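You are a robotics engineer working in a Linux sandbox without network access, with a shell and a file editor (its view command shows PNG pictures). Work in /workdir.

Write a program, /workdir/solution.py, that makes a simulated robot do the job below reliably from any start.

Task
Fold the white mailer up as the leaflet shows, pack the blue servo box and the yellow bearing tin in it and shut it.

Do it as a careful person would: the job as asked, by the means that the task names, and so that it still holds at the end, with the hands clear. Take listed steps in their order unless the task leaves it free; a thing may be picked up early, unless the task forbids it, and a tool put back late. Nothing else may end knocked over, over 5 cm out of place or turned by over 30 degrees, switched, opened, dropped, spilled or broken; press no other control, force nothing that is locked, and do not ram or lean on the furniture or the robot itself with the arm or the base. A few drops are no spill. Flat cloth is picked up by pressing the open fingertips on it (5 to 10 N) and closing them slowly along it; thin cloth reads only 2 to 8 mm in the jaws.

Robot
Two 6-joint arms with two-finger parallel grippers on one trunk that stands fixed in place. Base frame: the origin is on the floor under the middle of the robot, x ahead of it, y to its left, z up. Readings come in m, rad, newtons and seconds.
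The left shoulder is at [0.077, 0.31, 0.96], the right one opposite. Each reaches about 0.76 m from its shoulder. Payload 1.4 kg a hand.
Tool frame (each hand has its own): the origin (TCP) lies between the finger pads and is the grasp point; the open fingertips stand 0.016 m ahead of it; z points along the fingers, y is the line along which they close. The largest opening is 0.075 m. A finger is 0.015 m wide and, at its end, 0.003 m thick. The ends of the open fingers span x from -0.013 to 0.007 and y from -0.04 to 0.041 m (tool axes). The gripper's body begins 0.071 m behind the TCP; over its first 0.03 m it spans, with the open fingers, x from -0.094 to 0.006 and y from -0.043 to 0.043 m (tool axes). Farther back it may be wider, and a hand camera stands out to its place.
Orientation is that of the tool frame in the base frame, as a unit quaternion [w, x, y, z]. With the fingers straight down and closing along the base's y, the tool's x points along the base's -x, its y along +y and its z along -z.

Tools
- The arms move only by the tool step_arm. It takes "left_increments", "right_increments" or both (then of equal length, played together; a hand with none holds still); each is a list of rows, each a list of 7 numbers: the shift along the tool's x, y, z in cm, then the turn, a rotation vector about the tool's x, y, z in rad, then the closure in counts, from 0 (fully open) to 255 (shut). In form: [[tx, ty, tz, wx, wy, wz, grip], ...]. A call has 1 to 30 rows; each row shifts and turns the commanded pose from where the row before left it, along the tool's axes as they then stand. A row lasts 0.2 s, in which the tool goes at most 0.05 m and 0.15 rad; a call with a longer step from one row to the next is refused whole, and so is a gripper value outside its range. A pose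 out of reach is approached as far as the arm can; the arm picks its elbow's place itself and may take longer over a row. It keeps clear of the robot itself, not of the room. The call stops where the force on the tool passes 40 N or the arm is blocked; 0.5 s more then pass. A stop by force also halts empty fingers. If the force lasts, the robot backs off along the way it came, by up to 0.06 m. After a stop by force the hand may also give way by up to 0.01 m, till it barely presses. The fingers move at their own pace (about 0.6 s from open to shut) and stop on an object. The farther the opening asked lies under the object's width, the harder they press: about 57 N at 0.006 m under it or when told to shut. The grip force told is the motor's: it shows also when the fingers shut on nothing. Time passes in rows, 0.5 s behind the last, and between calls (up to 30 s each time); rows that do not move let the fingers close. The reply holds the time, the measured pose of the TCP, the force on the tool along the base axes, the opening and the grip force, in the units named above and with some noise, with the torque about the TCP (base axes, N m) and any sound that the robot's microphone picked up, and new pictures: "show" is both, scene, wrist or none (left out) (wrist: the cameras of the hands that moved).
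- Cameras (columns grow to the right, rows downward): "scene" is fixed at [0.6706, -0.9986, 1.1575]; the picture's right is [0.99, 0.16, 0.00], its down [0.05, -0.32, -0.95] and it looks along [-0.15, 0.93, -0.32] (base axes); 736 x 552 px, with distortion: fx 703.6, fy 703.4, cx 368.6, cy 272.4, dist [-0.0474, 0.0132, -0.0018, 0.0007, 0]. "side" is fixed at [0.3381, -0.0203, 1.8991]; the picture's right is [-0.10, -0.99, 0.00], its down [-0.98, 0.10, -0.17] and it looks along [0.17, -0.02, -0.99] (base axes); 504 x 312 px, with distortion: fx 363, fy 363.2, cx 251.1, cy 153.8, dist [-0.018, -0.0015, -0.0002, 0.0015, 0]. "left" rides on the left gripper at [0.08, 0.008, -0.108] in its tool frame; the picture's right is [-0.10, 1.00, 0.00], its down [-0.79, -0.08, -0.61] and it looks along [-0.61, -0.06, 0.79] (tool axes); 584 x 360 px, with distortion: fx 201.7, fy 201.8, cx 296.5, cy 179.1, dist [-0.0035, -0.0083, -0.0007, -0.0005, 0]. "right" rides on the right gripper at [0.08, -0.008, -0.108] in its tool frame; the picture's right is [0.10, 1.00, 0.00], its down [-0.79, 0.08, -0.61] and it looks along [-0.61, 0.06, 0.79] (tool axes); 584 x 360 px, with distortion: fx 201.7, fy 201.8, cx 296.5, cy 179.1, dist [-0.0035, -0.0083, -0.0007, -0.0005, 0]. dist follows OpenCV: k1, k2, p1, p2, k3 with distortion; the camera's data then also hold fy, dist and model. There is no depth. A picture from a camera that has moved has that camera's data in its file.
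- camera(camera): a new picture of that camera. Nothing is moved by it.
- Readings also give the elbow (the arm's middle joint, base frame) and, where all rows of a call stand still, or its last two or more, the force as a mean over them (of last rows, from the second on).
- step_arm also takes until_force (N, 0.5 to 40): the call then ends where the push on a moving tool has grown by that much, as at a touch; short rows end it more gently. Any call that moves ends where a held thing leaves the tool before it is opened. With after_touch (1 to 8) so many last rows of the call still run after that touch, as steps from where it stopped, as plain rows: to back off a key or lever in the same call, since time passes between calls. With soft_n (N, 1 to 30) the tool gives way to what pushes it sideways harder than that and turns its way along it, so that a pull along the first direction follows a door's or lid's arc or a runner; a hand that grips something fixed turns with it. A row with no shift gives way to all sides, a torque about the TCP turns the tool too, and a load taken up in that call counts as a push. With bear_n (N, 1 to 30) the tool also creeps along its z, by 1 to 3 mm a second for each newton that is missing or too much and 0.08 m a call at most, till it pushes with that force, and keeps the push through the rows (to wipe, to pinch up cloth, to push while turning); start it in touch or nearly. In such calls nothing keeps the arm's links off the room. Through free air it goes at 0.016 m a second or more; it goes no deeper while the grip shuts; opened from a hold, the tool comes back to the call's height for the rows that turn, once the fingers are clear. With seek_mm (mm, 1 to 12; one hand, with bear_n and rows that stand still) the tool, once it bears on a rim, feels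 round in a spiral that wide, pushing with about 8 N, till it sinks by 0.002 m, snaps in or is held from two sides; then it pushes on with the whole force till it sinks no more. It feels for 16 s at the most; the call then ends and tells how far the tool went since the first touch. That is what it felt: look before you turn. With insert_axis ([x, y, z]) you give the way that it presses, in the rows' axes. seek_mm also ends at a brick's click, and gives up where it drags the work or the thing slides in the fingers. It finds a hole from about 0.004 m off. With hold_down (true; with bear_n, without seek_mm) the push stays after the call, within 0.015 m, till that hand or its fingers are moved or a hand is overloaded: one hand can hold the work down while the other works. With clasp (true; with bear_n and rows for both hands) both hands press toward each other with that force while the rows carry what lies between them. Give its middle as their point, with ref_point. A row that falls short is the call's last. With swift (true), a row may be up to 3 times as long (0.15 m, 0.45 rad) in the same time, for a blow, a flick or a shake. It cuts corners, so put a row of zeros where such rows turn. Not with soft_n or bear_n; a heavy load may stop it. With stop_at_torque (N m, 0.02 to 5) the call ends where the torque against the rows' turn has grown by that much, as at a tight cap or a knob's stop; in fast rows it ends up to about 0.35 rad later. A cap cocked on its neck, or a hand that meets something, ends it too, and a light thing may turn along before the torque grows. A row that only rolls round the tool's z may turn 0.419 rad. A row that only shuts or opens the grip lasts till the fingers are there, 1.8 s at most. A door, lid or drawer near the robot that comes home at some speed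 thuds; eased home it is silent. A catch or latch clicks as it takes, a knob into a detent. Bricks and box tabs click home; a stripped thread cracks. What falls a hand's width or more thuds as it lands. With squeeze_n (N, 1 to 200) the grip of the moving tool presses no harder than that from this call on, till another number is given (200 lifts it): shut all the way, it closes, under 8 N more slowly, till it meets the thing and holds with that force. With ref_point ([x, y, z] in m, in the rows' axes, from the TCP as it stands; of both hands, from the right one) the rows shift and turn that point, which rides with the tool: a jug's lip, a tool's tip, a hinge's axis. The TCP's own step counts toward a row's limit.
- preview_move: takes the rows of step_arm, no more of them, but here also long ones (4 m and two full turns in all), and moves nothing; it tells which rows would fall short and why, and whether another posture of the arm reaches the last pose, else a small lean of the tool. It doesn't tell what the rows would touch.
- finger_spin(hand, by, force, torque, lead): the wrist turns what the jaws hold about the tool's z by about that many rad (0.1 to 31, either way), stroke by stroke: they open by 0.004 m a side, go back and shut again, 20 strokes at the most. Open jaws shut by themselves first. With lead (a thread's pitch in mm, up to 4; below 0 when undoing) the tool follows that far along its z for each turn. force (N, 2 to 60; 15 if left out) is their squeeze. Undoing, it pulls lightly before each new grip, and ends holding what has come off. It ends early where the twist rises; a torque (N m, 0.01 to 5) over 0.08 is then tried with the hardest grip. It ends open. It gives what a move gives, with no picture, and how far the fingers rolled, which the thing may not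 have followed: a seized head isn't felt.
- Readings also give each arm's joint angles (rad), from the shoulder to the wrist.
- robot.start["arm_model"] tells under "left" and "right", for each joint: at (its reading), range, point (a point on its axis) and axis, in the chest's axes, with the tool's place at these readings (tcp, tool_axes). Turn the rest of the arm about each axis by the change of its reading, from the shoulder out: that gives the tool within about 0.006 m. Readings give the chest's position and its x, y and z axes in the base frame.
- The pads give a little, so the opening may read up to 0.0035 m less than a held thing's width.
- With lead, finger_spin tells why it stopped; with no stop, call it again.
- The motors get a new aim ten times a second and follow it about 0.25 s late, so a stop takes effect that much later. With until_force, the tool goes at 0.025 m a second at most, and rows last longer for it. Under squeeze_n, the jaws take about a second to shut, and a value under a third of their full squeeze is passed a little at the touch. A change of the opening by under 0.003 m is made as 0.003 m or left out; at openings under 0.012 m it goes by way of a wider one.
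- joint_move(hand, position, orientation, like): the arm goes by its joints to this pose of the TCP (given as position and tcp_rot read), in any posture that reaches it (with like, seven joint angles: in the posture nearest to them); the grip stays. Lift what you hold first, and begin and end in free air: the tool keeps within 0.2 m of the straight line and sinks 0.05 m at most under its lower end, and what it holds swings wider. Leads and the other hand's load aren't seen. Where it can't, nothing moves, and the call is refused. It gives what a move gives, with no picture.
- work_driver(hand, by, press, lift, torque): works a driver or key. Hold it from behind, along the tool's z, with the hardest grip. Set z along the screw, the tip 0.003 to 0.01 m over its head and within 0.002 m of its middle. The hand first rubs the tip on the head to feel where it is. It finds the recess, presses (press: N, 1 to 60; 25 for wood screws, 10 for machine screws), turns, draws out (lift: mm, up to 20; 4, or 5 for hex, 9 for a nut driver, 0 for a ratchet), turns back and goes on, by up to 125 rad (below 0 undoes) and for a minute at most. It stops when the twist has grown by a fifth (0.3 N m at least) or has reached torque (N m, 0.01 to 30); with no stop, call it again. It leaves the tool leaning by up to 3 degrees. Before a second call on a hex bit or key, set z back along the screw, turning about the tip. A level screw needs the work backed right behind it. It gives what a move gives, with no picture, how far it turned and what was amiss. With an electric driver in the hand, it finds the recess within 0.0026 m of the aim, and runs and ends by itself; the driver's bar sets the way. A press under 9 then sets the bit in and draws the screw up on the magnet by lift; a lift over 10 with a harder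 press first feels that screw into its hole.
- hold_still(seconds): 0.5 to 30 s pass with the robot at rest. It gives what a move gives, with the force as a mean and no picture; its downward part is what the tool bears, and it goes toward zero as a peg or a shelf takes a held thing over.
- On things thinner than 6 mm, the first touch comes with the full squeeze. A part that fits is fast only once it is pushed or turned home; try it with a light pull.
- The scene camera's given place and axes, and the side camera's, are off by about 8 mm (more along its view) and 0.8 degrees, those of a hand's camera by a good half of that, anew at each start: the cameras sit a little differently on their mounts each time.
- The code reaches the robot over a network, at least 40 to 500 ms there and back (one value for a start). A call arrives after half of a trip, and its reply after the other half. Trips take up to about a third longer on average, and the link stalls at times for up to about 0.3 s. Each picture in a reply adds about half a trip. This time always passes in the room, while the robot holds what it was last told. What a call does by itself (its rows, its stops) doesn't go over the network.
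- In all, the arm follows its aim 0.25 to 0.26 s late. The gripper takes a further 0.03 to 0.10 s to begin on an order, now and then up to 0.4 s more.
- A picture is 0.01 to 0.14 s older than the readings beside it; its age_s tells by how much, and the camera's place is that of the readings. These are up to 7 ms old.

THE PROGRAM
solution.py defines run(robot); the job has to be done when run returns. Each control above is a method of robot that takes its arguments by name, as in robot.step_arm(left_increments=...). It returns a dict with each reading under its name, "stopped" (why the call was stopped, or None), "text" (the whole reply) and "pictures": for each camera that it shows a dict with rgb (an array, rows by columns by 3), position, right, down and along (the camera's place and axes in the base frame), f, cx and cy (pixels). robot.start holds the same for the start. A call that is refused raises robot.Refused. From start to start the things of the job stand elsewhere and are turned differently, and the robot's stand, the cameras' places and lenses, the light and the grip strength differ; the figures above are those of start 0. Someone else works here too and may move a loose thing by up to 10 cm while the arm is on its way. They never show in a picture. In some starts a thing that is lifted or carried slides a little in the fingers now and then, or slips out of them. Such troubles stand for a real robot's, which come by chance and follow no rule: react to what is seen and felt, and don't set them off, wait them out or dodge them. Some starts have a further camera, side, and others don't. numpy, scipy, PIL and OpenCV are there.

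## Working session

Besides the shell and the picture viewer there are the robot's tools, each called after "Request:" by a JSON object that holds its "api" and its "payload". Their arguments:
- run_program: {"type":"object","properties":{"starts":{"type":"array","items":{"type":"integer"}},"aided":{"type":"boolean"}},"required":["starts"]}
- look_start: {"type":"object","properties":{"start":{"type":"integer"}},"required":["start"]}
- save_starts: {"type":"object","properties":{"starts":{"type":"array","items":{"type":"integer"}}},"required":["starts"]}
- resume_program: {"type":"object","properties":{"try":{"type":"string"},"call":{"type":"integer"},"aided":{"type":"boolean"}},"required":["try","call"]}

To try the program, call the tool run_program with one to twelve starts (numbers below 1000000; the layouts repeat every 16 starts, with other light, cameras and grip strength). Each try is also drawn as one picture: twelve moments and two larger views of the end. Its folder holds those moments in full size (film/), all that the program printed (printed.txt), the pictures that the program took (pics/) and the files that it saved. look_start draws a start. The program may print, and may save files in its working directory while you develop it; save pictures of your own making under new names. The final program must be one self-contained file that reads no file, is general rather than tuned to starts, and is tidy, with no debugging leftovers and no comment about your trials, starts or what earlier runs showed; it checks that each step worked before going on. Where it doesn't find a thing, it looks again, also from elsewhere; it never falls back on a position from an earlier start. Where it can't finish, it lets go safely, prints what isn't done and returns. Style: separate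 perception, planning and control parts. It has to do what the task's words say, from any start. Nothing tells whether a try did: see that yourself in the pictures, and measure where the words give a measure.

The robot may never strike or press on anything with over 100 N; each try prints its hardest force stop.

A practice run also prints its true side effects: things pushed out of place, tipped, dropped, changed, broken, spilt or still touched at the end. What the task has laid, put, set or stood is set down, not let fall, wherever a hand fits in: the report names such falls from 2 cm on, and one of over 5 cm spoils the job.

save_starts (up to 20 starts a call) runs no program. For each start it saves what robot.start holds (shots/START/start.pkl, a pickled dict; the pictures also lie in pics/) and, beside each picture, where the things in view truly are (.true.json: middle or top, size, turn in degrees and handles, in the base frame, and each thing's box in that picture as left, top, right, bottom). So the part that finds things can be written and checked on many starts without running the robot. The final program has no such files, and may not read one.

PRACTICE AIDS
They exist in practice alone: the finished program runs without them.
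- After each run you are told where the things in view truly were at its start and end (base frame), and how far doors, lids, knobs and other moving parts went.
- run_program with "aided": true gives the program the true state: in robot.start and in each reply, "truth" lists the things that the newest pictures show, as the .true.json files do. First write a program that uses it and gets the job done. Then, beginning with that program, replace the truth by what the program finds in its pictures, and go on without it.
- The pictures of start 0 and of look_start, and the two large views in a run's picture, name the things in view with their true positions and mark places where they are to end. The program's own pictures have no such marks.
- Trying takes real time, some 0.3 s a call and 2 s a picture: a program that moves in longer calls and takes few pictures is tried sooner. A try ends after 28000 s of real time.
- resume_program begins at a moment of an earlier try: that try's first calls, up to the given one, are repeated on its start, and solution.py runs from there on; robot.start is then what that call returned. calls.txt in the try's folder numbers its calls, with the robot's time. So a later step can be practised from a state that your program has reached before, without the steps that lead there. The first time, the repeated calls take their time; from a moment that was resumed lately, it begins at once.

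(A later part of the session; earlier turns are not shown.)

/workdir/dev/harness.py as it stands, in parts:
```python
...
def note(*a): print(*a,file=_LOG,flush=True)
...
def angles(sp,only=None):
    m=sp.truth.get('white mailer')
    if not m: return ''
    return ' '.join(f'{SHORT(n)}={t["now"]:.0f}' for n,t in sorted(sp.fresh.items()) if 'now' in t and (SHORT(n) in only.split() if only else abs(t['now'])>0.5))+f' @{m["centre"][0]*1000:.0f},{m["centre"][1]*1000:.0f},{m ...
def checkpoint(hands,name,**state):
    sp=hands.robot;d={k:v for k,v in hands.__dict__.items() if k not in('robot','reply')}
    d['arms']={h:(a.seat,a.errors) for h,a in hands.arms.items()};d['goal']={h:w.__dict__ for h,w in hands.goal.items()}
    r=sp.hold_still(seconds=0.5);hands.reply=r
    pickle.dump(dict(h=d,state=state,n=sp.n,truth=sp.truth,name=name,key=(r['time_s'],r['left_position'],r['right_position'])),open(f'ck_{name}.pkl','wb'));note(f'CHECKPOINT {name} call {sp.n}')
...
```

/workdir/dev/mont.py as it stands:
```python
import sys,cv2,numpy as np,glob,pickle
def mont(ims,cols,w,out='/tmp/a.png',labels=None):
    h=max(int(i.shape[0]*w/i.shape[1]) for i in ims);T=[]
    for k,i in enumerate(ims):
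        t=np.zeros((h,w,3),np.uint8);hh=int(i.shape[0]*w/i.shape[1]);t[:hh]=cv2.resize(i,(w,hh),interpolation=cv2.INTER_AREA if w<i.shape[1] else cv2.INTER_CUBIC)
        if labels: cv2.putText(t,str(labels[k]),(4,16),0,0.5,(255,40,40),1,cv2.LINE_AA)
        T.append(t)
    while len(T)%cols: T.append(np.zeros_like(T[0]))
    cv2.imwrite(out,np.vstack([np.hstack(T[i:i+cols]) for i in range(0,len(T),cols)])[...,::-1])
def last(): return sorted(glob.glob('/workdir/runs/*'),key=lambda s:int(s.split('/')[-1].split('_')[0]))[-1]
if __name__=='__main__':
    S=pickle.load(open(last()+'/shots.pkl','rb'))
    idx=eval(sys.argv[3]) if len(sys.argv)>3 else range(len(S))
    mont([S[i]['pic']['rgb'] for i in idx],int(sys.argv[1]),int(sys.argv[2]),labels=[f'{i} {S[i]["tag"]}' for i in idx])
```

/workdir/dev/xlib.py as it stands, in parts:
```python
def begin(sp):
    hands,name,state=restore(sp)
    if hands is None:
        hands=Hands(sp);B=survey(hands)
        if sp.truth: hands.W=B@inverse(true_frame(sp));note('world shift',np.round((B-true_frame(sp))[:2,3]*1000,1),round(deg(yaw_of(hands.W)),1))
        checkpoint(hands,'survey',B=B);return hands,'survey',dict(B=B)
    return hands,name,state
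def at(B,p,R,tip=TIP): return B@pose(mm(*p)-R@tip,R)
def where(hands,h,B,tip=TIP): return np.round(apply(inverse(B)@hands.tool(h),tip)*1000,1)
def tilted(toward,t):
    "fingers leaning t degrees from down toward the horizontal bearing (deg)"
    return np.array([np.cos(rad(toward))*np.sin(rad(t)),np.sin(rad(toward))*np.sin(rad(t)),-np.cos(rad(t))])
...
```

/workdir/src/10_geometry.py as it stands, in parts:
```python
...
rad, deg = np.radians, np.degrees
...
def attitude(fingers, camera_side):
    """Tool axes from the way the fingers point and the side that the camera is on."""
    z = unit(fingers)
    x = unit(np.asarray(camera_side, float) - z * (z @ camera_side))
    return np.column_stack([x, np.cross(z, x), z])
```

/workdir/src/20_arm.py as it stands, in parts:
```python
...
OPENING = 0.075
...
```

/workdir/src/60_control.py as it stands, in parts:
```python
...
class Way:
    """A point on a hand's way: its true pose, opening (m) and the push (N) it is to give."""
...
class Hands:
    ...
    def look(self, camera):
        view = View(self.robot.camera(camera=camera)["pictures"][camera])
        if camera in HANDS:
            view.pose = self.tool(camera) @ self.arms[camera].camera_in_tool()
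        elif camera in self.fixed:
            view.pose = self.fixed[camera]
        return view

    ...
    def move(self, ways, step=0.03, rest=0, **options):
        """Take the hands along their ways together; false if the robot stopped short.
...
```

Request:
{"api": "resume_program", "payload": {"try": "008_start2", "call": 40, "aided": true}}

```text
start 2: the program ran to its end; ended at 101 s after 3 calls; force stops 0; side effects: none; picture: runs/011_start2/film.png
truly, at the start (base frame, m): white mailer middle [0.41, 0.05, 0.741], turned -77.0 degrees; blue servo box middle [0.467, 0.336, 0.75], turned -33.0 degrees; white mailer inside top [0.414, 0.051, 0.743], turned -77.0 degrees; yellow bearing tin middle [0.488, -0.346, 0.748], turned 44.0 degrees; white mailer right front ear middle [0.354, -0.086, 0.741], turned to -0.0 degrees (shut 90.0, open 0.0); white mailer right outer wall middle [0.438, -0.075, 0.741], turned to -0.0 degrees (shut 90.0, open 0.0); white mailer right wall top middle [0.445, -0.107, 0.741], turned to 0.0 degrees (shut 90.0, open 0.0); white mailer right inner wall middle [0.453, -0.138, 0.741], turned to 0.0 degrees (shut 90.0, open 0.0); white mailer front wall middle [0.326, 0.031, 0.741], turned to 0.0 degrees (shut 90.0, open 0.0); white mailer right back ear middle [0.519, -0.048, 0.741], turned to 0.0 degrees (shut 90.0, open 0.0); white mailer back wall middle [0.494, 0.069, 0.741], turned to -0.0 degrees (shut 90.0, open 0.0); white mailer left front ear middle [0.301, 0.148, 0.741], turned to -0.0 degrees (shut 90.0, open 0.0); white mailer left outer wall middle [0.381, 0.175, 0.741], turned to -0.0 degrees (shut 90.0, open 0.0); white mailer right lid wing middle [0.601, -0.018, 0.741], turned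 to 0.0 degrees (shut 90.0, open 0.0); white mailer left inner wall middle [0.367, 0.238, 0.741], turned to 0.0 degrees (shut 90.0, open 0.0); white mailer left wall top middle [0.374, 0.207, 0.741], turned to 0.0 degrees (shut 90.0, open 0.0)
truly, at the end (base frame, m): white mailer middle [0.41, 0.05, 0.741], turned -77.0 degrees; blue servo box middle [0.467, 0.336, 0.75], turned -33.0 degrees; white mailer inside top [0.414, 0.051, 0.743], turned -77.0 degrees; yellow bearing tin middle [0.488, -0.346, 0.748], turned 44.0 degrees; white mailer front wall middle [0.326, 0.031, 0.741], turned to 0.0 degrees (shut 90.0, open 0.0); white mailer right outer wall middle [0.438, -0.075, 0.741], turned to -0.0 degrees (shut 90.0, open 0.0); white mailer right front ear middle [0.354, -0.086, 0.741], turned to -0.0 degrees (shut 90.0, open 0.0); white mailer right inner wall middle [0.453, -0.138, 0.741], turned to 0.0 degrees (shut 90.0, open 0.0); white mailer back wall middle [0.494, 0.069, 0.741], turned to -0.0 degrees (shut 90.0, open 0.0); white mailer right wall top middle [0.445, -0.107, 0.741], turned to 0.0 degrees (shut 90.0, open 0.0); white mailer right back ear middle [0.519, -0.048, 0.741], turned to 0.0 degrees (shut 90.0, open 0.0); white mailer left front ear middle [0.301, 0.148, 0.741], turned to -0.0 degrees (shut 90.0, open 0.0); white mailer left outer wall middle [0.381, 0.175, 0.741], turned to -0.0 degrees (shut 90.0, open 0.0); white mailer left back ear middle [0.466, 0.186, 0.741], turned to 0.0 degrees (shut 90.0, open 0.0); white mailer left wall top middle [0.374, 0.207, 0.741], turned to 0.0 degrees (shut 90.0, open 0.0); white mailer lid middle [0.576, 0.088, 0.741], turned to -0.0 degrees (shut 90.0, open 0.0)
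truly, parts that move: white mailer right front ear turns from 90 (shut) to 0 (open) degrees: -0 at the start, -0 to -0 on the way, -0 at the end; white mailer right outer wall turns from 90 (shut) to 0 (open) degrees: -0 at the start, -0 to -0 on the way, -0 at the end; white mailer right wall top turns from 90 (shut) to 0 (open) degrees: 0 at the start, 0 to 0 on the way, 0 at the end; white mailer right inner wall turns from 90 (shut) to 0 (open) degrees: 0 at the start, 0 to 0 on the way, 0 at the end; white mailer front wall turns from 90 (shut) to 0 (open) degrees: 0 at the start, 0 to 0 on the way, 0 at the end; white mailer right back ear turns from 90 (shut) to 0 (open) degrees: 0 at the start, 0 to 0 on the way, 0 at the end; white mailer back wall turns from 90 (shut) to 0 (open) degrees: -0 at the start, -0 to -0 on the way, -0 at the end; white mailer left front ear turns from 90 (shut) to 0 (open) degrees: -0 at the start, -0 to -0 on the way, -0 at the end
```

```bash
cd /workdir; dev/lg 3000
```

```text
resumed /workdir/runs/008_start2/ck_survey.pkl 0.0004
dict_keys(['stopped', 'text', 'right hand would fall short', 'truth', 'pictures'])
right hand would fall short: row 12, 13, 14, 15, 16, 17, 18, 19, 20, 21, 22, 23, 24, 25 (row 12: the arm would meet the other arm; short by 0.004 m and 0.0 rad; no clear posture reaches the last pose from here)
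right hand would fall short: row 1, 2, 3, 4, 5, 6, 7, 17, 18, 19, 20, 21, 22, 23, 24, 25, 26 (row 1: the arm would meet the robot's body; short by 0.063 m and 0.017 rad; no clear posture reaches the last pose from here)
calls 41 real 2
```

```bash
cd /workdir; cat > dev/x.py <<'E'
def main(sp):
    hands,name,S=begin(sp);B=S['B']
    RL=attitude(tilted(0,40),[-1,0,0]);R=attitude(tilted(180,15),[1,0,0])
    X=22
    hands.move({'left':Way(at(B,(10,50,80),RL),0.0),'right':Way(at(B,(X,-135,100),R),0)})
    hands.move({'left':at(B,(10,50,16),RL)});note(where(hands,'left',B))
    hands.move({'left':Way(at(B,(10,50,7),RL),push=(0,0,-16))},step=0.003,rest=2);note('hold',where(hands,'left',B),hands.reply['left_contact_force'])
    def st(tag): note(tag,where(hands,'right',B),np.round(B[:3,:3].T@hands.reply['right_contact_force'],1),sp.truth['white mailer front wall']['now'],angles(sp))
    def go(y,z,P=(0,0,0),step=0.003,R=R): hands.move({'right':Way(at(B,(X,y,z),R),push=B[:3,:3]@P)},step=step,rest=1);st((round(y),round(z)))
    go(-128,10,step=0.03);go(-128,1,(0,0,-1.5));go(-119,1,(0,3,-2));go(-119,1,(0,8,-2))
    for th in(3,6,10,20,30,40,50):
        t=rad(th);go(-59-60*np.cos(t),60*np.sin(t)-th/10,(0,8*np.cos(t)*min(1,20/th),0.3))
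        if th>=10 and sp.truth['white mailer front wall']['now']<3: return
    hands.look('right','50');hands.look('scene','50')
    if sp.truth['white mailer front wall']['now']<20: return
    go(-85,30)
    X=80;go(-85,25,step=0.01)
    hands.move({'left':at(B,(10,45,30),RL)});st('free')
    hands.move({'left':[at(B,(-60,20,30),RL),at(B,(-60,20,14),RL)]})
    hands.move({'left':Way(at(B,(-60,20,6),RL),push=(0,0,-12))},step=0.003,rest=2);st('held')
    checkpoint(hands,'front',B=B)
    go(-125,25,step=0.01)
    go(-60,40,step=0.01);go(-125,30,step=0.01)
    for th in(105,120,135,150):
        t=rad(th);go(-60,40,step=0.01);go(-58-45*np.cos(t),3+45*np.sin(t));go(-60,45,step=0.01);go(-110,40,step=0.01)
        hands.look('right',str(th))
    sp.hold_still(seconds=20);st('later')
E
dev/mk dev/x.py
```

```text
(no output)
```

Request:
{"api": "resume_program", "payload": {"try": "008_start2", "call": 40, "aided": true}}

```text
start 2: the program ran to its end; ended at 115 s after 12 calls; force stops 0; side effects: parcel is still touched; picture: runs/012_start2/film.png
truly, at the start (base frame, m): white mailer middle [0.41, 0.05, 0.741], turned -77.0 degrees; blue servo box middle [0.467, 0.336, 0.75], turned -33.0 degrees; white mailer inside top [0.414, 0.051, 0.743], turned -77.0 degrees; yellow bearing tin middle [0.488, -0.346, 0.748], turned 44.0 degrees; white mailer right front ear middle [0.354, -0.086, 0.741], turned to -0.0 degrees (shut 90.0, open 0.0); white mailer right outer wall middle [0.438, -0.075, 0.741], turned to -0.0 degrees (shut 90.0, open 0.0); white mailer right wall top middle [0.445, -0.107, 0.741], turned to 0.0 degrees (shut 90.0, open 0.0); white mailer right inner wall middle [0.453, -0.138, 0.741], turned to 0.0 degrees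 (shut 90.0, open 0.0); white mailer front wall middle [0.326, 0.031, 0.741], turned to 0.0 degrees (shut 90.0, open 0.0); white mailer right back ear middle [0.519, -0.048, 0.741], turned to 0.0 degrees (shut 90.0, open 0.0); white mailer back wall middle [0.494, 0.069, 0.741], turned to -0.0 degrees (shut 90.0, open 0.0); white mailer left front ear middle [0.301, 0.148, 0.741], turned to -0.0 degrees (shut 90.0, open 0.0); white mailer left outer wall middle [0.381, 0.175, 0.741], turned to -0.0 degrees (shut 90.0, open 0.0); white mailer right lid wing middle [0.601, -0.018, 0.741], turned to 0.0 degrees (shut 90.0, open 0.0); white mailer left inner wall middle [0.367, 0.238, 0.741], turned to 0.0 degrees (shut 90.0, open 0.0); white mailer left wall top middle [0.374, 0.207, 0.741], turned to 0.0 degrees (shut 90.0, open 0.0)
truly, at the end (base frame, m): white mailer middle [0.415, 0.05, 0.741], turned -76.0 degrees; blue servo box middle [0.467, 0.336, 0.75], turned -33.0 degrees; white mailer inside top [0.419, 0.051, 0.743], turned -76.0 degrees; yellow bearing tin middle [0.488, -0.346, 0.748], turned 44.0 degrees; white mailer back wall middle [0.499, 0.071, 0.742], turned to 0.1 degrees (shut 90.0, open 0.0); white mailer front wall middle [0.332, 0.03, 0.742], turned to -0.0 degrees (shut 90.0, open 0.0); white mailer right front ear middle [0.361, -0.086, 0.742], turned to 0.0 degrees (shut 90.0, open 0.0); white mailer left back ear middle [0.469, 0.187, 0.742], turned to 0.0 degrees (shut 90.0, open 0.0); white mailer left outer wall middle [0.385, 0.175, 0.742], turned to 0.3 degrees (shut 90.0, open 0.0); white mailer lid middle [0.581, 0.091, 0.742], turned to 0.1 degrees (shut 90.0, open 0.0); white mailer right back ear middle [0.526, -0.046, 0.742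], turned to 0.0 degrees (shut 90.0, open 0.0); white mailer right outer wall middle [0.445, -0.074, 0.742], turned to 0.0 degrees (shut 90.0, open 0.0); white mailer left front ear middle [0.304, 0.147, 0.742], turned to 0.0 degrees (shut 90.0, open 0.0); white mailer left wall top middle [0.377, 0.207, 0.742], turned to -0.0 degrees (shut 90.0, open 0.0); white mailer left lid wing middle [0.556, 0.197, 0.742], turned to 0.0 degrees (shut 90.0, open 0.0); white mailer right wall top middle [0.453, -0.106, 0.742], turned to -0.0 degrees (shut 90.0, open 0.0)
truly, parts that move: white mailer right front ear turns from 90 (shut) to 0 (open) degrees: -0 at the start, -0 to -0 on the way, 0 at the end; white mailer right outer wall turns from 90 (shut) to 0 (open) degrees: -0 at the start, -0 to -0 on the way, 0 at the end; white mailer right wall top turns from 90 (shut) to 0 (open) degrees: 0 at the start, 0 to 0 on the way, -0 at the end; white mailer right inner wall turns from 90 (shut) to 0 (open) degrees: 0 at the start, 0 to 0 on the way, 0 at the end; white mailer front wall turns from 90 (shut) to 0 (open) degrees: 0 at the start, 0 to 8.1 on the way, -0 at the end; white mailer right back ear turns from 90 (shut) to 0 (open) degrees: 0 at the start, 0 to 0 on the way, 0 at the end; white mailer back wall turns from 90 (shut) to 0 (open) degrees: -0 at the start, -0 to 0.7 on the way, 0.1 at the end; white mailer left front ear turns from 90 (shut) to 0 (open) degrees: -0 at the start, -0 to -0 on the way, 0 at the end
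```

```bash
cd /workdir; dev/lg
```

```text
resumed /workdir/runs/008_start2/ck_survey.pkl 0.0004
[10.1 49.2 19.7]
hold [-0.3 40.9 2.7] [-3.2, 1.9, 20.1]
(-128, 10) [22.3 -130.1 7.5] [-2.1 1.4 0.5] -0.0 @410,50,-77
(-128, 1) [24.2 -132.2 2.2] [1.3 -2.1 6.2] -0.0 @410,50,-77
(-119, 1) [25.8 -128.8 2.3] [1.1 -7.3 7.2] -0.0 @410,50,-77
(-119, 1) [27.2 -107.6 2.9] [1.6 -7.2 5.8] 0.0 @415,50,-76
(-119, 3) [27. -106.8 4.4] [1.3 -4.7 -1.7] 0.1 @415,50,-76
(-119, 6) [27.2 -106.9 6. ] [-0.5 -3.6 -2.7] 1.8 FW=2 @415,50,-76
(-118, 9) [27.1 -106.5 8.1] [1.6 -6.2 -3.3] 3.4 FW=3 @415,50,-76
(-115, 19) [27.3 -105.8 14.9] [1.2 -5. -4.4] 8.1 BW=1 FW=8 @415,50,-76 tilt 1
(-111, 27) [11.4 -74.8 40.2] [0.5 -0.6 -1.3] -0.0 @415,50,-76
calls 52 real 13
```

```bash
cd /workdir; cat > dev/x.py <<'E'
def main(sp):
    hands,name,S=begin(sp);B=S['B']
    RL=attitude(tilted(0,30),[-1,0,0]);R=attitude([0,0,-1],[0,-1,0])
    hands.move({'left':Way(at(B,(-10,0,80),RL),OPENING),'right':Way(at(B,(250,0,100),R),0)})
    hands.move({'left':at(B,(-10,0,16),RL)});note(where(hands,'left',B))
    hands.move({'left':Way(at(B,(-10,0,7),RL),push=(0,0,-16))},step=0.003,rest=2);note('hold',where(hands,'left',B),hands.reply['left_contact_force'])
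    def st(tag): note(tag,where(hands,'right',B),np.round(B[:3,:3].T@hands.reply['right_contact_force'],1),angles(sp))
    def go(x,z,P=(0,0,0),step=0.003,R=R): hands.move({'right':Way(at(B,(x,0,z),R),push=B[:3,:3]@P)},step=step,rest=1);st((round(x),round(z)))
    go(234,10,step=0.03);go(234,0,(0,0,-1));go(224,0,(-3.5,0,-1))
    for x,z in((224,8),(222,20),(216,35),(205,50),(190,60),(175,62),(160,60)):
        go(x,z,(-3.5,0,0))
    hands.look('right','50');hands.look('scene','50')
    checkpoint(hands,'side',B=B)
    go(150,50);go(230,50,step=0.01)
    hands.look('right','50');hands.look('scene','50')
E
dev/mk dev/x.py
```

```text
(no output)
```

Request:
{"api": "resume_program", "payload": {"try": "008_start2", "call": 40, "aided": true}}

```text
start 2: the program ran to its end; ended at 127 s after 20 calls; force stops 0; side effects: parcel is still touched; picture: runs/013_start2/film.png
truly, at the start (base frame, m): white mailer middle [0.41, 0.05, 0.741], turned -77.0 degrees; blue servo box middle [0.467, 0.336, 0.75], turned -33.0 degrees; white mailer inside top [0.414, 0.051, 0.743], turned -77.0 degrees; yellow bearing tin middle [0.488, -0.346, 0.748], turned 44.0 degrees; white mailer right front ear middle [0.354, -0.086, 0.741], turned to -0.0 degrees (shut 90.0, open 0.0); white mailer right outer wall middle [0.438, -0.075, 0.741], turned to -0.0 degrees (shut 90.0, open 0.0); white mailer right wall top middle [0.445, -0.107, 0.741], turned to 0.0 degrees (shut 90.0, open 0.0); white mailer right inner wall middle [0.453, -0.138, 0.741], turned to 0.0 degrees (shut 90.0, open 0.0); white mailer front wall middle [0.326, 0.031, 0.741], turned to 0.0 degrees (shut 90.0, open 0.0); white mailer right back ear middle [0.519, -0.048, 0.741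], turned to 0.0 degrees (shut 90.0, open 0.0); white mailer back wall middle [0.494, 0.069, 0.741], turned to -0.0 degrees (shut 90.0, open 0.0); white mailer left front ear middle [0.301, 0.148, 0.741], turned to -0.0 degrees (shut 90.0, open 0.0); white mailer left outer wall middle [0.381, 0.175, 0.741], turned to -0.0 degrees (shut 90.0, open 0.0); white mailer right lid wing middle [0.601, -0.018, 0.741], turned to 0.0 degrees (shut 90.0, open 0.0); white mailer left inner wall middle [0.367, 0.238, 0.741], turned to 0.0 degrees (shut 90.0, open 0.0); white mailer left wall top middle [0.374, 0.207, 0.741], turned to 0.0 degrees (shut 90.0, open 0.0)
truly, at the end (base frame, m): white mailer middle [0.41, 0.05, 0.741], turned -77.0 degrees; blue servo box middle [0.467, 0.336, 0.75], turned -33.0 degrees; white mailer inside top [0.414, 0.051, 0.743], turned -77.0 degrees; yellow bearing tin middle [0.488, -0.346, 0.748], turned 44.0 degrees; white mailer right inner wall middle [0.453, -0.138, 0.742], turned to -0.7 degrees (shut 90.0, open 0.0); white mailer front wall middle [0.326, 0.031, 0.742], turned to -0.0 degrees (shut 90.0, open 0.0); white mailer right wall top middle [0.446, -0.107, 0.742], turned to -0.6 degrees (shut 90.0, open 0.0); white mailer back wall middle [0.494, 0.069, 0.741], turned to 0.0 degrees (shut 90.0, open 0.0); white mailer left outer wall middle [0.382, 0.175, 0.742], turned to 0.0 degrees (shut 90.0, open 0.0); white mailer right outer wall middle [0.438, -0.075, 0.742], turned to 0.6 degrees (shut 90.0, open 0.0); white mailer left front ear middle [0.301, 0.148, 0.742], turned to 0.0 degrees (shut 90.0, open 0.0); white mailer left back ear middle [0.466, 0.186, 0.742], turned to 0.0 degrees (shut 90.0, open 0.0); white mailer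 left wall top middle [0.374, 0.207, 0.742], turned to -0.0 degrees (shut 90.0, open 0.0); white mailer right front ear middle [0.354, -0.086, 0.742], turned to -0.0 degrees (shut 90.0, open 0.0); white mailer right back ear middle [0.519, -0.048, 0.742], turned to 0.0 degrees (shut 90.0, open 0.0); white mailer left inner wall middle [0.367, 0.238, 0.742], turned to -0.0 degrees (shut 90.0, open 0.0)
truly, parts that move: white mailer right front ear turns from 90 (shut) to 0 (open) degrees: -0 at the start, -0 to -0 on the way, -0 at the end; white mailer right outer wall turns from 90 (shut) to 0 (open) degrees: -0 at the start, -0 to 8.5 on the way, 0.6 at the end; white mailer right wall top turns from 90 (shut) to 0 (open) degrees: 0 at the start, -0.6 to 7.8 on the way, -0.6 at the end; white mailer right inner wall turns from 90 (shut) to 0 (open) degrees: 0 at the start, -0.7 to 7.2 on the way, -0.7 at the end; white mailer front wall turns from 90 (shut) to 0 (open) degrees: 0 at the start, 0 to 0 on the way, -0 at the end; white mailer right back ear turns from 90 (shut) to 0 (open) degrees: 0 at the start, 0 to 0 on the way, 0 at the end; white mailer back wall turns from 90 (shut) to 0 (open) degrees: -0 at the start, -0 to -0 on the way, 0 at the end; white mailer left front ear turns from 90 (shut) to 0 (open) degrees: -0 at the start, -0 to -0 on the way, 0 at the end
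```

```bash
cd /workdir; dev/lg;python3 dev/mont.py 2 700
```

```text
resumed /workdir/runs/008_start2/ck_survey.pkl 0.0004
[-8.9 -0.3 19.6]
hold [-20.8 -8.1 3.7] [-3.8, 0.7, 19.6]
(234, 10) [233.9 -0.9 8.6] [0.1 -0.2 1.5] @410,50,-77
(234, 0) [234.1 -2.4 -0.5] [1.5 -1.1 3. ] @410,50,-77
(224, 0) [221.5 -0.2 -0.5] [3.2 -3.3 1.9] @410,50,-77
(224, 8) [221. 0.2 6.7] [2.8 2.1 -1.6] RIW=1 ROW=2 RWT=1 @410,50,-77
(222, 20) [220. -0.1 17.6] [3.7 -0.2 -0.7] RIW=3 ROW=5 RWT=3 @410,50,-77
(216, 35) [215.8 0. 34.6] [3.8 0.3 -1.4] RIW=7 ROW=8 RWT=8 @410,50,-77
(205, 50) [187.2 -1.1 50.5] [-0.4 -0.5 -1.3] RIW=-1 ROW=1 RWT=-1 @410,50,-77
(190, 60) [171.7 1.4 59.9] [0.3 3.7 -1.9] RIW=-1 ROW=1 RWT=-1 @410,50,-77
(175, 62) [155.8 2. 62.1] [1.5 -2.7 -0.2] RIW=-1 ROW=1 RWT=-1 @410,50,-77
(160, 60) [140.5 1.5 60. ] [1.3 -4.2 0.7] RIW=-1 ROW=1 RWT=-1 @410,50,-77
CHECKPOINT side call 56
(150, 50) [146.6 2.9 49.6] [0.8 -1.4 1.5] RIW=-1 ROW=1 RWT=-1 @410,50,-77
(230, 50) [231.1 -1.1 47.8] [-1.7 4.4 -0.3] RIW=-1 ROW=1 RWT=-1 @410,50,-77
calls 60 real 27
```

View /tmp/a.png

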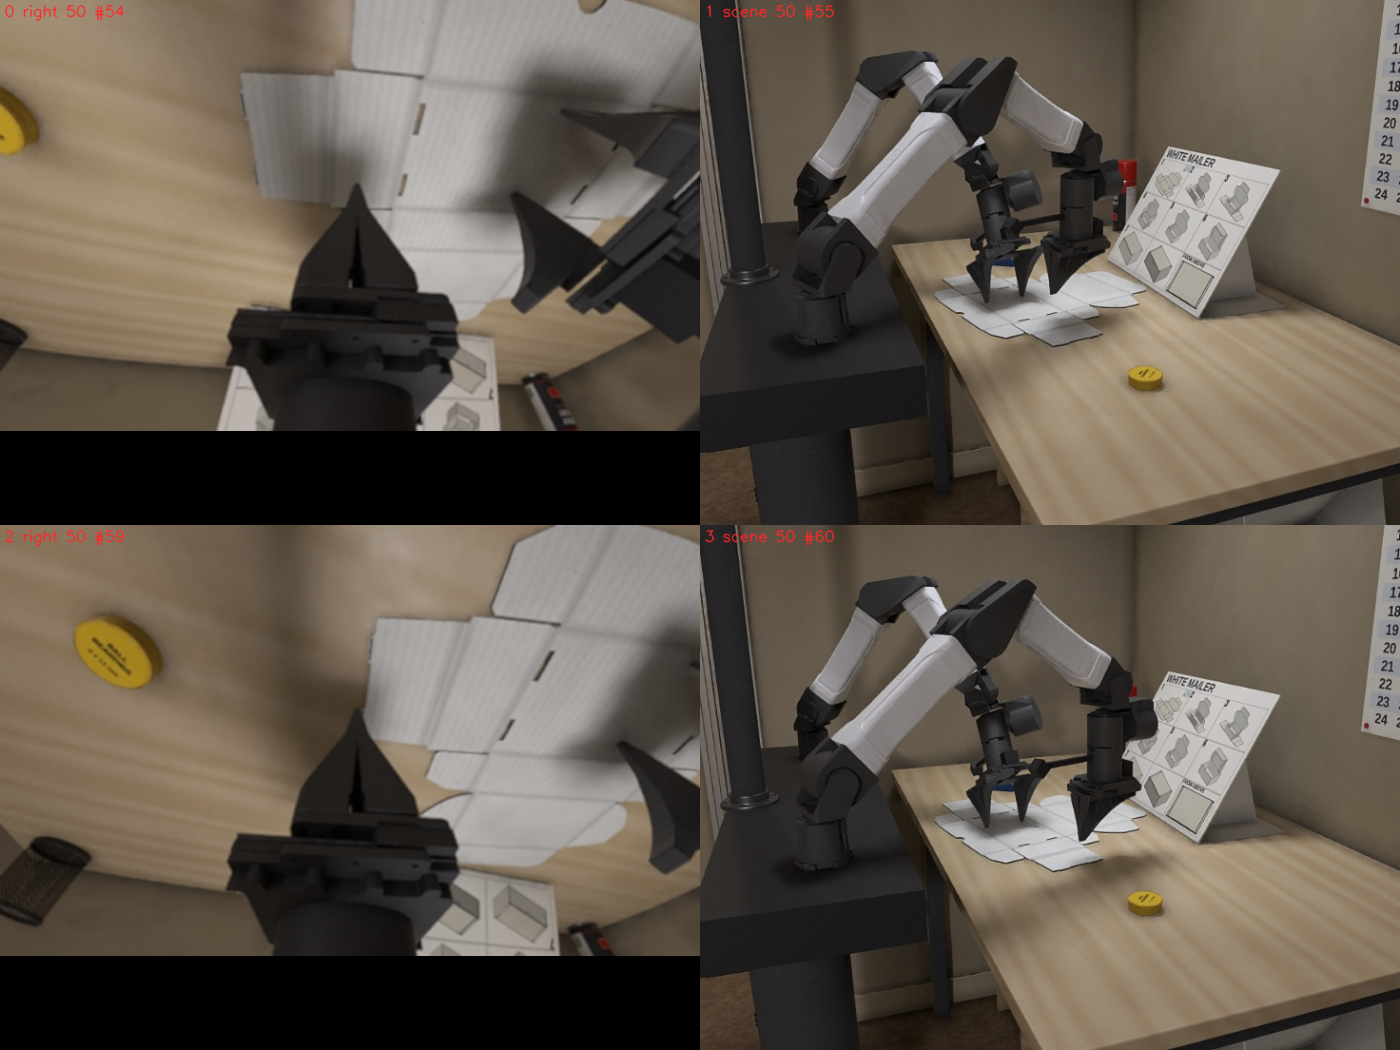

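```bash
cd /workdir; cat > dev/x.py <<'E'
def main(sp):
    hands,name,S=begin(sp);B=S['B']
    RL=attitude(tilted(0,30),[-1,0,0]);R=attitude([0,0,-1],[0,-1,0])
    hands.move({'left':Way(at(B,(-10,0,80),RL),OPENING),'right':Way(at(B,(250,0,100),R),0)})
    hands.move({'left':at(B,(-10,0,16),RL)});note(where(hands,'left',B))
    hands.move({'left':Way(at(B,(-10,0,7),RL),push=(0,0,-16))},step=0.003,rest=2);note('hold',where(hands,'left',B),hands.reply['left_contact_force'])
    def st(tag): note(tag,where(hands,'right',B),np.round(B[:3,:3].T@hands.reply['right_contact_force'],1),angles(sp))
    def W(x,z,P=(0,0,0),R=R): return Way(at(B,(x,0,z),R),push=B[:3,:3]@P)
    def go(x,z,P=(0,0,0),step=0.003,R=R): hands.move({'right':W(x,z,P,R)},step=step,rest=1);st((round(x),round(z)))
    go(234,10,step=0.03);go(234,0,(0,0,-1));go(224,0,(-4,0,-2))
    hands.move({'right':[W(x,z,(-4,0,0)) for x,z in((224,8),(222,20),(216,35),(205,50),(190,60),(175,62),(160,60))]},step=0.02);st('up')
    hands.look('right','50');hands.look('scene','50')
    go(230,60,step=0.01)
    hands.look('right','50');hands.look('scene','50')
    checkpoint(hands,'side',B=B)
E
dev/mk dev/x.py
```

```text
(no output)
```

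Request:
{"api": "resume_program", "payload": {"try": "008_start2", "call": 40, "aided": true}}

```text
start 2: the program ran to its end; ended at 113 s after 13 calls; force stops 0; side effects: parcel is still touched; picture: runs/014_start2/film.png
truly, at the start (base frame, m): white mailer middle [0.41, 0.05, 0.741], turned -77.0 degrees; blue servo box middle [0.467, 0.336, 0.75], turned -33.0 degrees; white mailer inside top [0.414, 0.051, 0.743], turned -77.0 degrees; yellow bearing tin middle [0.488, -0.346, 0.748], turned 44.0 degrees; white mailer right front ear middle [0.354, -0.086, 0.741], turned to -0.0 degrees (shut 90.0, open 0.0); white mailer right outer wall middle [0.438, -0.075, 0.741], turned to -0.0 degrees (shut 90.0, open 0.0); white mailer right wall top middle [0.445, -0.107, 0.741], turned to 0.0 degrees (shut 90.0, open 0.0); white mailer right inner wall middle [0.453, -0.138, 0.741], turned to 0.0 degrees (shut 90.0, open 0.0); white mailer front wall middle [0.326, 0.031, 0.741], turned to 0.0 degrees (shut 90.0, open 0.0); white mailer right back ear middle [0.519, -0.048, 0.741], turned to 0.0 degrees (shut 90.0, open 0.0); white mailer back wall middle [0.494, 0.069, 0.741], turned to -0.0 degrees (shut 90.0, open 0.0); white mailer left front ear middle [0.301, 0.148, 0.741], turned to -0.0 degrees (shut 90.0, open 0.0); white mailer left outer wall middle [0.381, 0.175, 0.741], turned to -0.0 degrees (shut 90.0, open 0.0); white mailer right lid wing middle [0.601, -0.018, 0.741], turned to 0.0 degrees (shut 90.0, open 0.0); white mailer left inner wall middle [0.367, 0.238, 0.741], turned to 0.0 degrees (shut 90.0, open 0.0); white mailer left wall top middle [0.374, 0.207, 0.741], turned to 0.0 degrees (shut 90.0, open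 0.0)
truly, at the end (base frame, m): white mailer middle [0.41, 0.05, 0.741], turned -77.0 degrees; blue servo box middle [0.467, 0.336, 0.75], turned -33.0 degrees; white mailer inside top [0.414, 0.051, 0.743], turned -77.0 degrees; yellow bearing tin middle [0.488, -0.346, 0.748], turned 44.0 degrees; white mailer right inner wall middle [0.452, -0.136, 0.753], turned to 4.3 degrees (shut 90.0, open 0.0); white mailer front wall middle [0.326, 0.031, 0.742], turned to -0.0 degrees (shut 90.0, open 0.0); white mailer right wall top middle [0.445, -0.107, 0.742], turned to 16.0 degrees (shut 90.0, open 0.0); white mailer back wall middle [0.494, 0.069, 0.741], turned to 0.0 degrees (shut 90.0, open 0.0); white mailer left outer wall middle [0.382, 0.175, 0.741], turned to 0.0 degrees (shut 90.0, open 0.0); white mailer left front ear middle [0.301, 0.148, 0.742], turned to 0.0 degrees (shut 90.0, open 0.0); white mailer right outer wall middle [0.438, -0.075, 0.741], turned to 0.0 degrees (shut 90.0, open 0.0); white mailer left back ear middle [0.466, 0.186, 0.741], turned to 0.0 degrees (shut 90.0, open 0.0); white mailer left wall top middle [0.374, 0.207, 0.742], turned to -0.0 degrees (shut 90.0, open 0.0); white mailer right back ear middle [0.519, -0.048, 0.742], turned to 0.0 degrees (shut 90.0, open 0.0); white mailer right front ear middle [0.354, -0.086, 0.742], turned to -0.0 degrees (shut 90.0, open 0.0); white mailer left inner wall middle [0.367, 0.238, 0.742], turned to -0.0 degrees (shut 90.0, open 0.0)
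truly, parts that move: white mailer right front ear turns from 90 (shut) to 0 (open) degrees: -0 at the start, -0 to -0 on the way, -0 at the end; white mailer right outer wall turns from 90 (shut) to 0 (open) degrees: -0 at the start, -0 to -0 on the way, 0 at the end; white mailer right wall top turns from 90 (shut) to 0 (open) degrees: 0 at the start, 0 to 16 on the way, 16 at the end; white mailer right inner wall turns from 90 (shut) to 0 (open) degrees: 0 at the start, 0 to 4.3 on the way, 4.3 at the end; white mailer front wall turns from 90 (shut) to 0 (open) degrees: 0 at the start, 0 to 0 on the way, -0 at the end; white mailer right back ear turns from 90 (shut) to 0 (open) degrees: 0 at the start, 0 to 0 on the way, 0 at the end; white mailer back wall turns from 90 (shut) to 0 (open) degrees: -0 at the start, -0 to -0 on the way, 0 at the end; white mailer left front ear turns from 90 (shut) to 0 (open) degrees: -0 at the start, -0 to -0 on the way, 0 at the end
```

```bash
cd /workdir; dev/lg;python3 dev/mont.py 2 700
```

```text
resumed /workdir/runs/008_start2/ck_survey.pkl 0.0004
[-8.7 -0.7 20.1]
hold [-21. -8.3 3.7] [-4.1, 1.4, 19.8]
(234, 10) [234.1 -1.6 8.7] [0.4 -0.9 1.6] @410,50,-77
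(234, 0) [234.2 -2.6 -0.8] [1.3 -2.2 3.7] @410,50,-77
(224, 0) [221.1 -0.3 -0.6] [3.4 -0.7 3.1] @410,50,-77
up [138.3 -1. 61.7] [1.4 -5.1 0.6] RIW=4 RWT=16 @410,50,-77
(230, 60) [230.3 0.1 57.5] [-0.7 3.1 -0.1] RIW=4 RWT=16 @410,50,-77
CHECKPOINT side call 53
calls 53 real 16
```

```bash
cd /workdir; cat > dev/x.py <<'E'
def main(sp):
    hands,name,S=begin(sp);B=S['B']
    R=attitude(tilted(180,50),[0,-1,0])
    def st(tag): note(tag,where(hands,'right',B),np.round(B[:3,:3].T@hands.reply['right_contact_force'],1),angles(sp))
    def W(x,z,P=(0,0,0),t=50): return Way(at(B,(x,0,z),attitude(tilted(180,t),[0,-1,0])),push=B[:3,:3]@P)
    def go(x,z,t=50,P=(0,0,0),step=0.005): hands.move({'right':W(x,z,P,t)},step=step,rest=1);st((round(x),round(z)))
    go(240,20,step=0.02);go(235,6);go(205,6);go(190,6)
    for x,z in((185,15),(175,25),(165,30)): go(x,z)
    go(200,6);note('free')
    for x,z in((165,30),(150,30),(140,35),(130,40)): go(x,z)
    hands.look('right')
    go(190,6,step=0.01);note('free')
    for x,z in((130,40),(115,40),(103,40)): go(x,z,step=0.01)
    hands.look('right')
    go(170,10,step=0.01);note('free')
    for x,z in((103,40),(90,40),(80,38)): go(x,z,step=0.01)
    hands.look('scene')
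    go(150,20,step=0.01);note('free')
    hands.look('right')
    checkpoint(hands,'side2',B=B)
E
dev/mk dev/x.py
```

```text
(no output)
```

Request:
{"api": "resume_program", "payload": {"try": "014_start2", "call": 53, "aided": true}}

```text
start 2: the program ran to its end; ended at 152 s after 26 calls; force stops 0; side effects: parcel is still touched; picture: runs/015_start2/film.png
truly, at the start (base frame, m): white mailer middle [0.41, 0.05, 0.741], turned -77.0 degrees; blue servo box middle [0.467, 0.336, 0.75], turned -33.0 degrees; white mailer inside top [0.414, 0.051, 0.743], turned -77.0 degrees; yellow bearing tin middle [0.488, -0.346, 0.748], turned 44.0 degrees; white mailer right front ear middle [0.354, -0.086, 0.741], turned to -0.0 degrees (shut 90.0, open 0.0); white mailer right outer wall middle [0.438, -0.075, 0.741], turned to -0.0 degrees (shut 90.0, open 0.0); white mailer right wall top middle [0.445, -0.107, 0.741], turned to 0.0 degrees (shut 90.0, open 0.0); white mailer right inner wall middle [0.453, -0.138, 0.741], turned to 0.0 degrees (shut 90.0, open 0.0); white mailer front wall middle [0.326, 0.031, 0.741], turned to 0.0 degrees (shut 90.0, open 0.0); white mailer right back ear middle [0.519, -0.048, 0.741], turned to 0.0 degrees (shut 90.0, open 0.0); white mailer back wall middle [0.494, 0.069, 0.741], turned to -0.0 degrees (shut 90.0, open 0.0); white mailer left front ear middle [0.301, 0.148, 0.741], turned to -0.0 degrees (shut 90.0, open 0.0); white mailer left outer wall middle [0.381, 0.175, 0.741], turned to -0.0 degrees (shut 90.0, open 0.0); white mailer right lid wing middle [0.601, -0.018, 0.741], turned to 0.0 degrees (shut 90.0, open 0.0); white mailer left inner wall middle [0.367, 0.238, 0.741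], turned to 0.0 degrees (shut 90.0, open 0.0); white mailer left wall top middle [0.374, 0.207, 0.741], turned to 0.0 degrees (shut 90.0, open 0.0)
truly, at the end (base frame, m): white mailer middle [0.41, 0.05, 0.741], turned -77.0 degrees; blue servo box middle [0.467, 0.336, 0.75], turned -33.0 degrees; white mailer inside top [0.414, 0.051, 0.743], turned -77.0 degrees; yellow bearing tin middle [0.488, -0.346, 0.748], turned 44.0 degrees; white mailer right wall top middle [0.44, -0.081, 0.792], turned to 17.6 degrees (shut 90.0, open 0.0); white mailer right outer wall middle [0.436, -0.063, 0.765], turned to 53.5 degrees (shut 90.0, open 0.0); white mailer right inner wall middle [0.442, -0.088, 0.824], turned to 6.5 degrees (shut 90.0, open 0.0); white mailer front wall middle [0.327, 0.031, 0.741], turned to -0.0 degrees (shut 90.0, open 0.0); white mailer right front ear middle [0.354, -0.085, 0.742], turned to 0.0 degrees (shut 90.0, open 0.0); white mailer back wall middle [0.494, 0.069, 0.741], turned to 0.0 degrees (shut 90.0, open 0.0); white mailer right back ear middle [0.519, -0.048, 0.742], turned to 0.0 degrees (shut 90.0, open 0.0); white mailer left outer wall middle [0.382, 0.175, 0.742], turned to 0.0 degrees (shut 90.0, open 0.0); white mailer left front ear middle [0.301, 0.148, 0.742], turned to 0.0 degrees (shut 90.0, open 0.0); white mailer left back ear middle [0.466, 0.186, 0.742], turned to 0.0 degrees (shut 90.0, open 0.0); white mailer left wall top middle [0.375, 0.207, 0.742], turned to -0.0 degrees (shut 90.0, open 0.0); white mailer left inner wall middle [0.368, 0.238, 0.742], turned to -0.0 degrees (shut 90.0, open 0.0)
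truly, parts that move: white mailer right front ear turns from 90 (shut) to 0 (open) degrees: -0 at the start, -0 to -0 on the way, 0 at the end; white mailer right outer wall turns from 90 (shut) to 0 (open) degrees: -0 at the start, -0 to 109.5 on the way, 53.5 at the end; white mailer right wall top turns from 90 (shut) to 0 (open) degrees: 0 at the start, 0 to 32.3 on the way, 17.6 at the end; white mailer right inner wall turns from 90 (shut) to 0 (open) degrees: 0 at the start, 0 to 12.7 on the way, 6.5 at the end; white mailer front wall turns from 90 (shut) to 0 (open) degrees: 0 at the start, 0 to 0 on the way, -0 at the end; white mailer right back ear turns from 90 (shut) to 0 (open) degrees: 0 at the start, 0 to 0 on the way, 0 at the end; white mailer back wall turns from 90 (shut) to 0 (open) degrees: -0 at the start, -0 to -0 on the way, 0 at the end; white mailer left front ear turns from 90 (shut) to 0 (open) degrees: -0 at the start, -0 to -0 on the way, 0 at the end
```

```bash
cd /workdir; dev/lg;python3 dev/mont.py 2 700
```

```text
resumed /workdir/runs/014_start2/ck_side.pkl 0.0007
(240, 20) [241.3 -0. 19.8] [-2.2 -4. 2.2] RIW=4 RWT=16 @410,50,-77
(235, 6) [235.5 -0.7 4.3] [-0.2 -3.6 3. ] RIW=4 RWT=16 @410,50,-77
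(205, 6) [205.3 -1.5 3.1] [1.1 -1.4 -0.7] RIW=5 RWT=16 @410,50,-77
(190, 6) [191.4 0.4 2. ] [1.8 3.9 -2.1] RIW=9 ROW=2 RWT=22 @410,50,-77
(185, 15) [187.4 0.9 11.5] [2.1 4. -1.6] RIW=10 ROW=5 RWT=24 @410,50,-77
(175, 25) [178.1 0.8 22. ] [2.6 3.7 -1.5] RIW=13 ROW=7 RWT=31 @410,50,-77
(165, 30) [170.5 1.1 26.3] [2.2 3.8 -1.8] RIW=13 ROW=11 RWT=32 @410,50,-77
(200, 6) [201.5 0.1 3.8] [-2.1 -1.3 0.9] RIW=7 ROW=1 RWT=18 @410,50,-77
free
(165, 30) [169.5 -0.2 25.9] [3.1 3.4 -2.5] RIW=12 ROW=11 RWT=32 @410,50,-77
(150, 30) [161.8 2. 23.5] [4.1 4. -1.2] RIW=10 ROW=17 RWT=31 @410,50,-77
(140, 35) [157.3 2.7 28.5] [7.6 2.9 -0.8] RIW=8 ROW=23 RWT=29 @410,50,-77
(130, 40) [148.5 2.8 39.5] [8.2 2.2 2.7] RIW=7 ROW=36 RWT=27 @410,50,-77
(190, 6) [191.6 -0.2 4.7] [-1. -3. 1.5] RIW=7 ROW=14 RWT=18 @410,50,-77
free
(130, 40) [137.3 1.8 36.8] [3.7 3.7 -0.8] RIW=7 ROW=45 RWT=18 @410,50,-77
(115, 40) [122.1 1.2 34.7] [2.3 4.1 -0.7] RIW=6 ROW=58 RWT=17 @410,50,-77
(103, 40) [111.1 1.4 33.5] [2.4 4.8 -1.6] RIW=6 ROW=71 RWT=17 @410,50,-77
(170, 10) [170.5 -0.7 9.3] [-1.6 -2.5 1.7] RIW=6 ROW=33 RWT=17 @410,50,-77
free
(103, 40) [110.8 0.7 36.5] [2.8 3.8 -1.6] RIW=6 ROW=73 RWT=18 @410,50,-77
(90, 40) [96.9 0.5 35.9] [3.1 0.7 0.5] RIW=6 ROW=94 RWT=18 @410,50,-77
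(80, 38) [87.2 1.7 34.6] [2.5 1.3 0.3] RIW=6 ROW=109 RWT=18 @410,50,-77
(150, 20) [150.4 -1.4 18.9] [-0.8 -4.2 0.8] RIW=6 ROW=54 RWT=18 @410,50,-77
free
CHECKPOINT side2 call 79
calls 79 real 46
```

View /tmp/a.png

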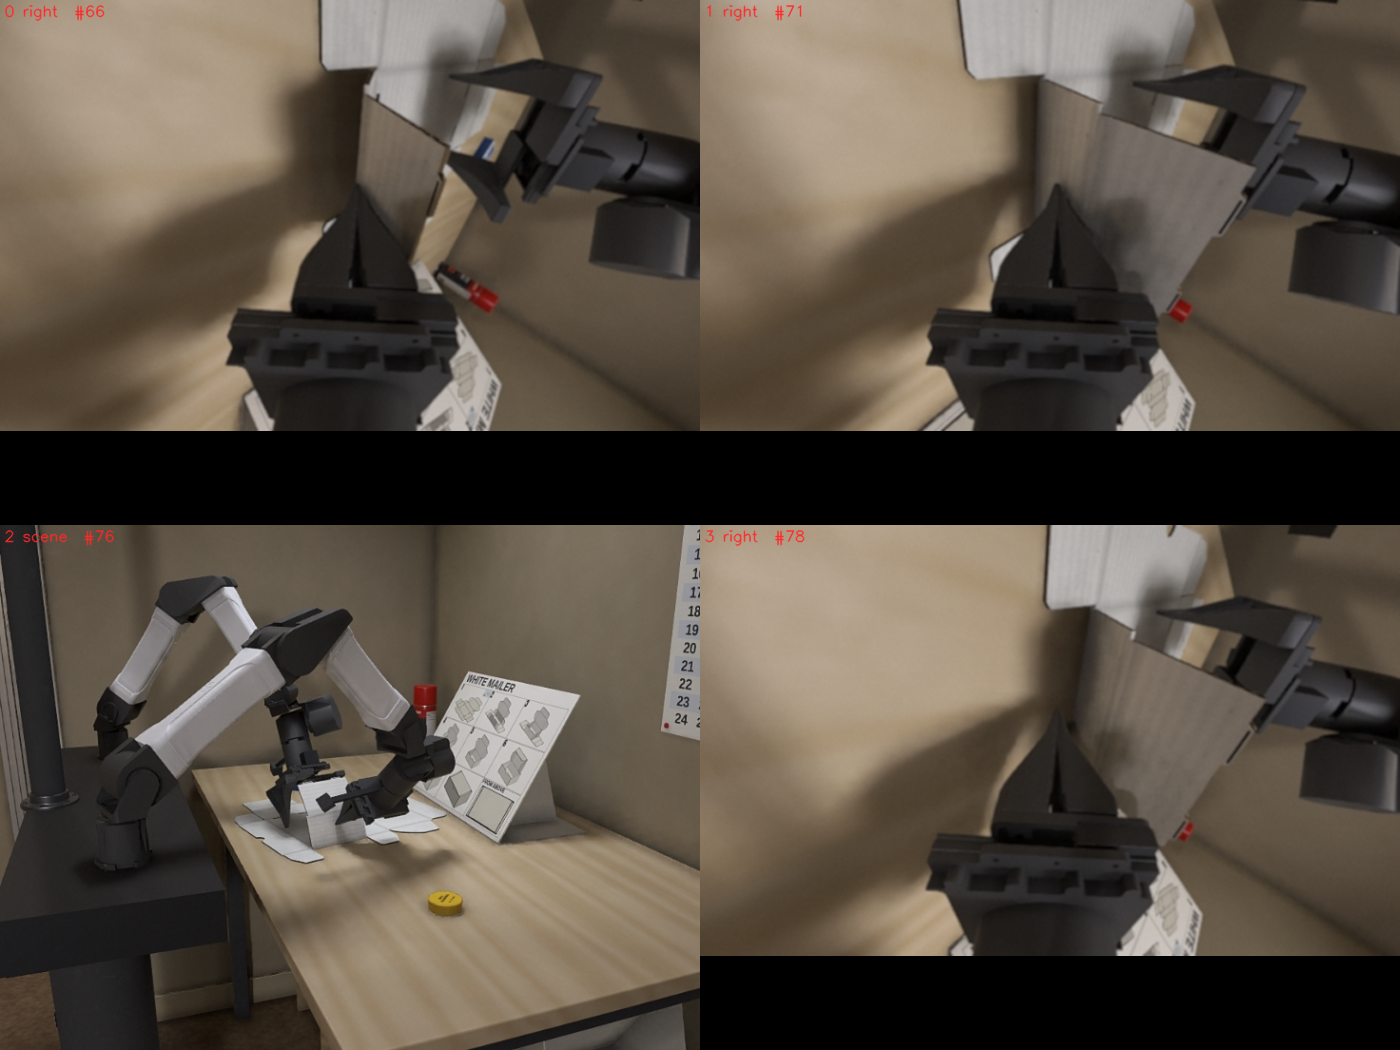

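```bash
cd /workdir; cat > dev/x.py <<'E'
def main(sp):
    hands,name,S=begin(sp);B=S['B']
    def A(): return ' '.join(f"{sp.truth['white mailer right '+n]['now']:.1f}" for n in('outer wall','wall top','inner wall'))
    def st(tag): note(tag,where(hands,'right',B),np.round(B[:3,:3].T@hands.reply['right_contact_force'],1),A(),angles(sp,'x'))
    def W(x,z,P=(0,0,0),t=50): return Way(at(B,(x,0,z),attitude(tilted(180,t),[0,-1,0])),push=B[:3,:3]@P)
    def go(x,z,t=50,P=(0,0,0),step=0.01): hands.move({'right':W(x,z,P,t)},step=step,rest=1);st((round(x),round(z)))
    RL=attitude(tilted(0,40),[-1,0,0])
    hands.move({'left':[at(B,(-20,0,30),RL),at(B,(-80,0,30),RL),at(B,(-80,0,16),RL)]})
    hands.move({'left':Way(at(B,(-80,0,7),RL),push=(0,0,-10))},step=0.003,rest=2)
    sp.hold_still(seconds=20);st('waited')
    go(103,40);go(82,38);sp.hold_still(seconds=30);st('held 30')
    go(150,20);sp.hold_still(seconds=20);st('waited')
    for k in range(3): go(103,40);go(82,38);go(150,20)
    go(103,40);go(82,38)
    for th,t in((130,35),(145,20),(160,10),(170,0),(180,0)):
        a=rad(th+8);go(98+45*np.cos(a)+6*np.sin(a),1.5+45*np.sin(a)-6*np.cos(a),t,step=0.005)
    hands.look('scene');hands.look('right')
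    go(55,0,0,(0,0,-5));
    for th,t in((160,10),(130,35),(100,50),(80,50),(50,50)):
        a=rad(th);go(98+45*np.cos(a)+6*np.sin(a),1.5+45*np.sin(a)-6*np.cos(a),t)
    sp.hold_still(seconds=20);st('waited')
    hands.look('scene');hands.look('right')
    checkpoint(hands,'side3',B=B)
E
dev/mk dev/x.py
```

```text
(no output)
```

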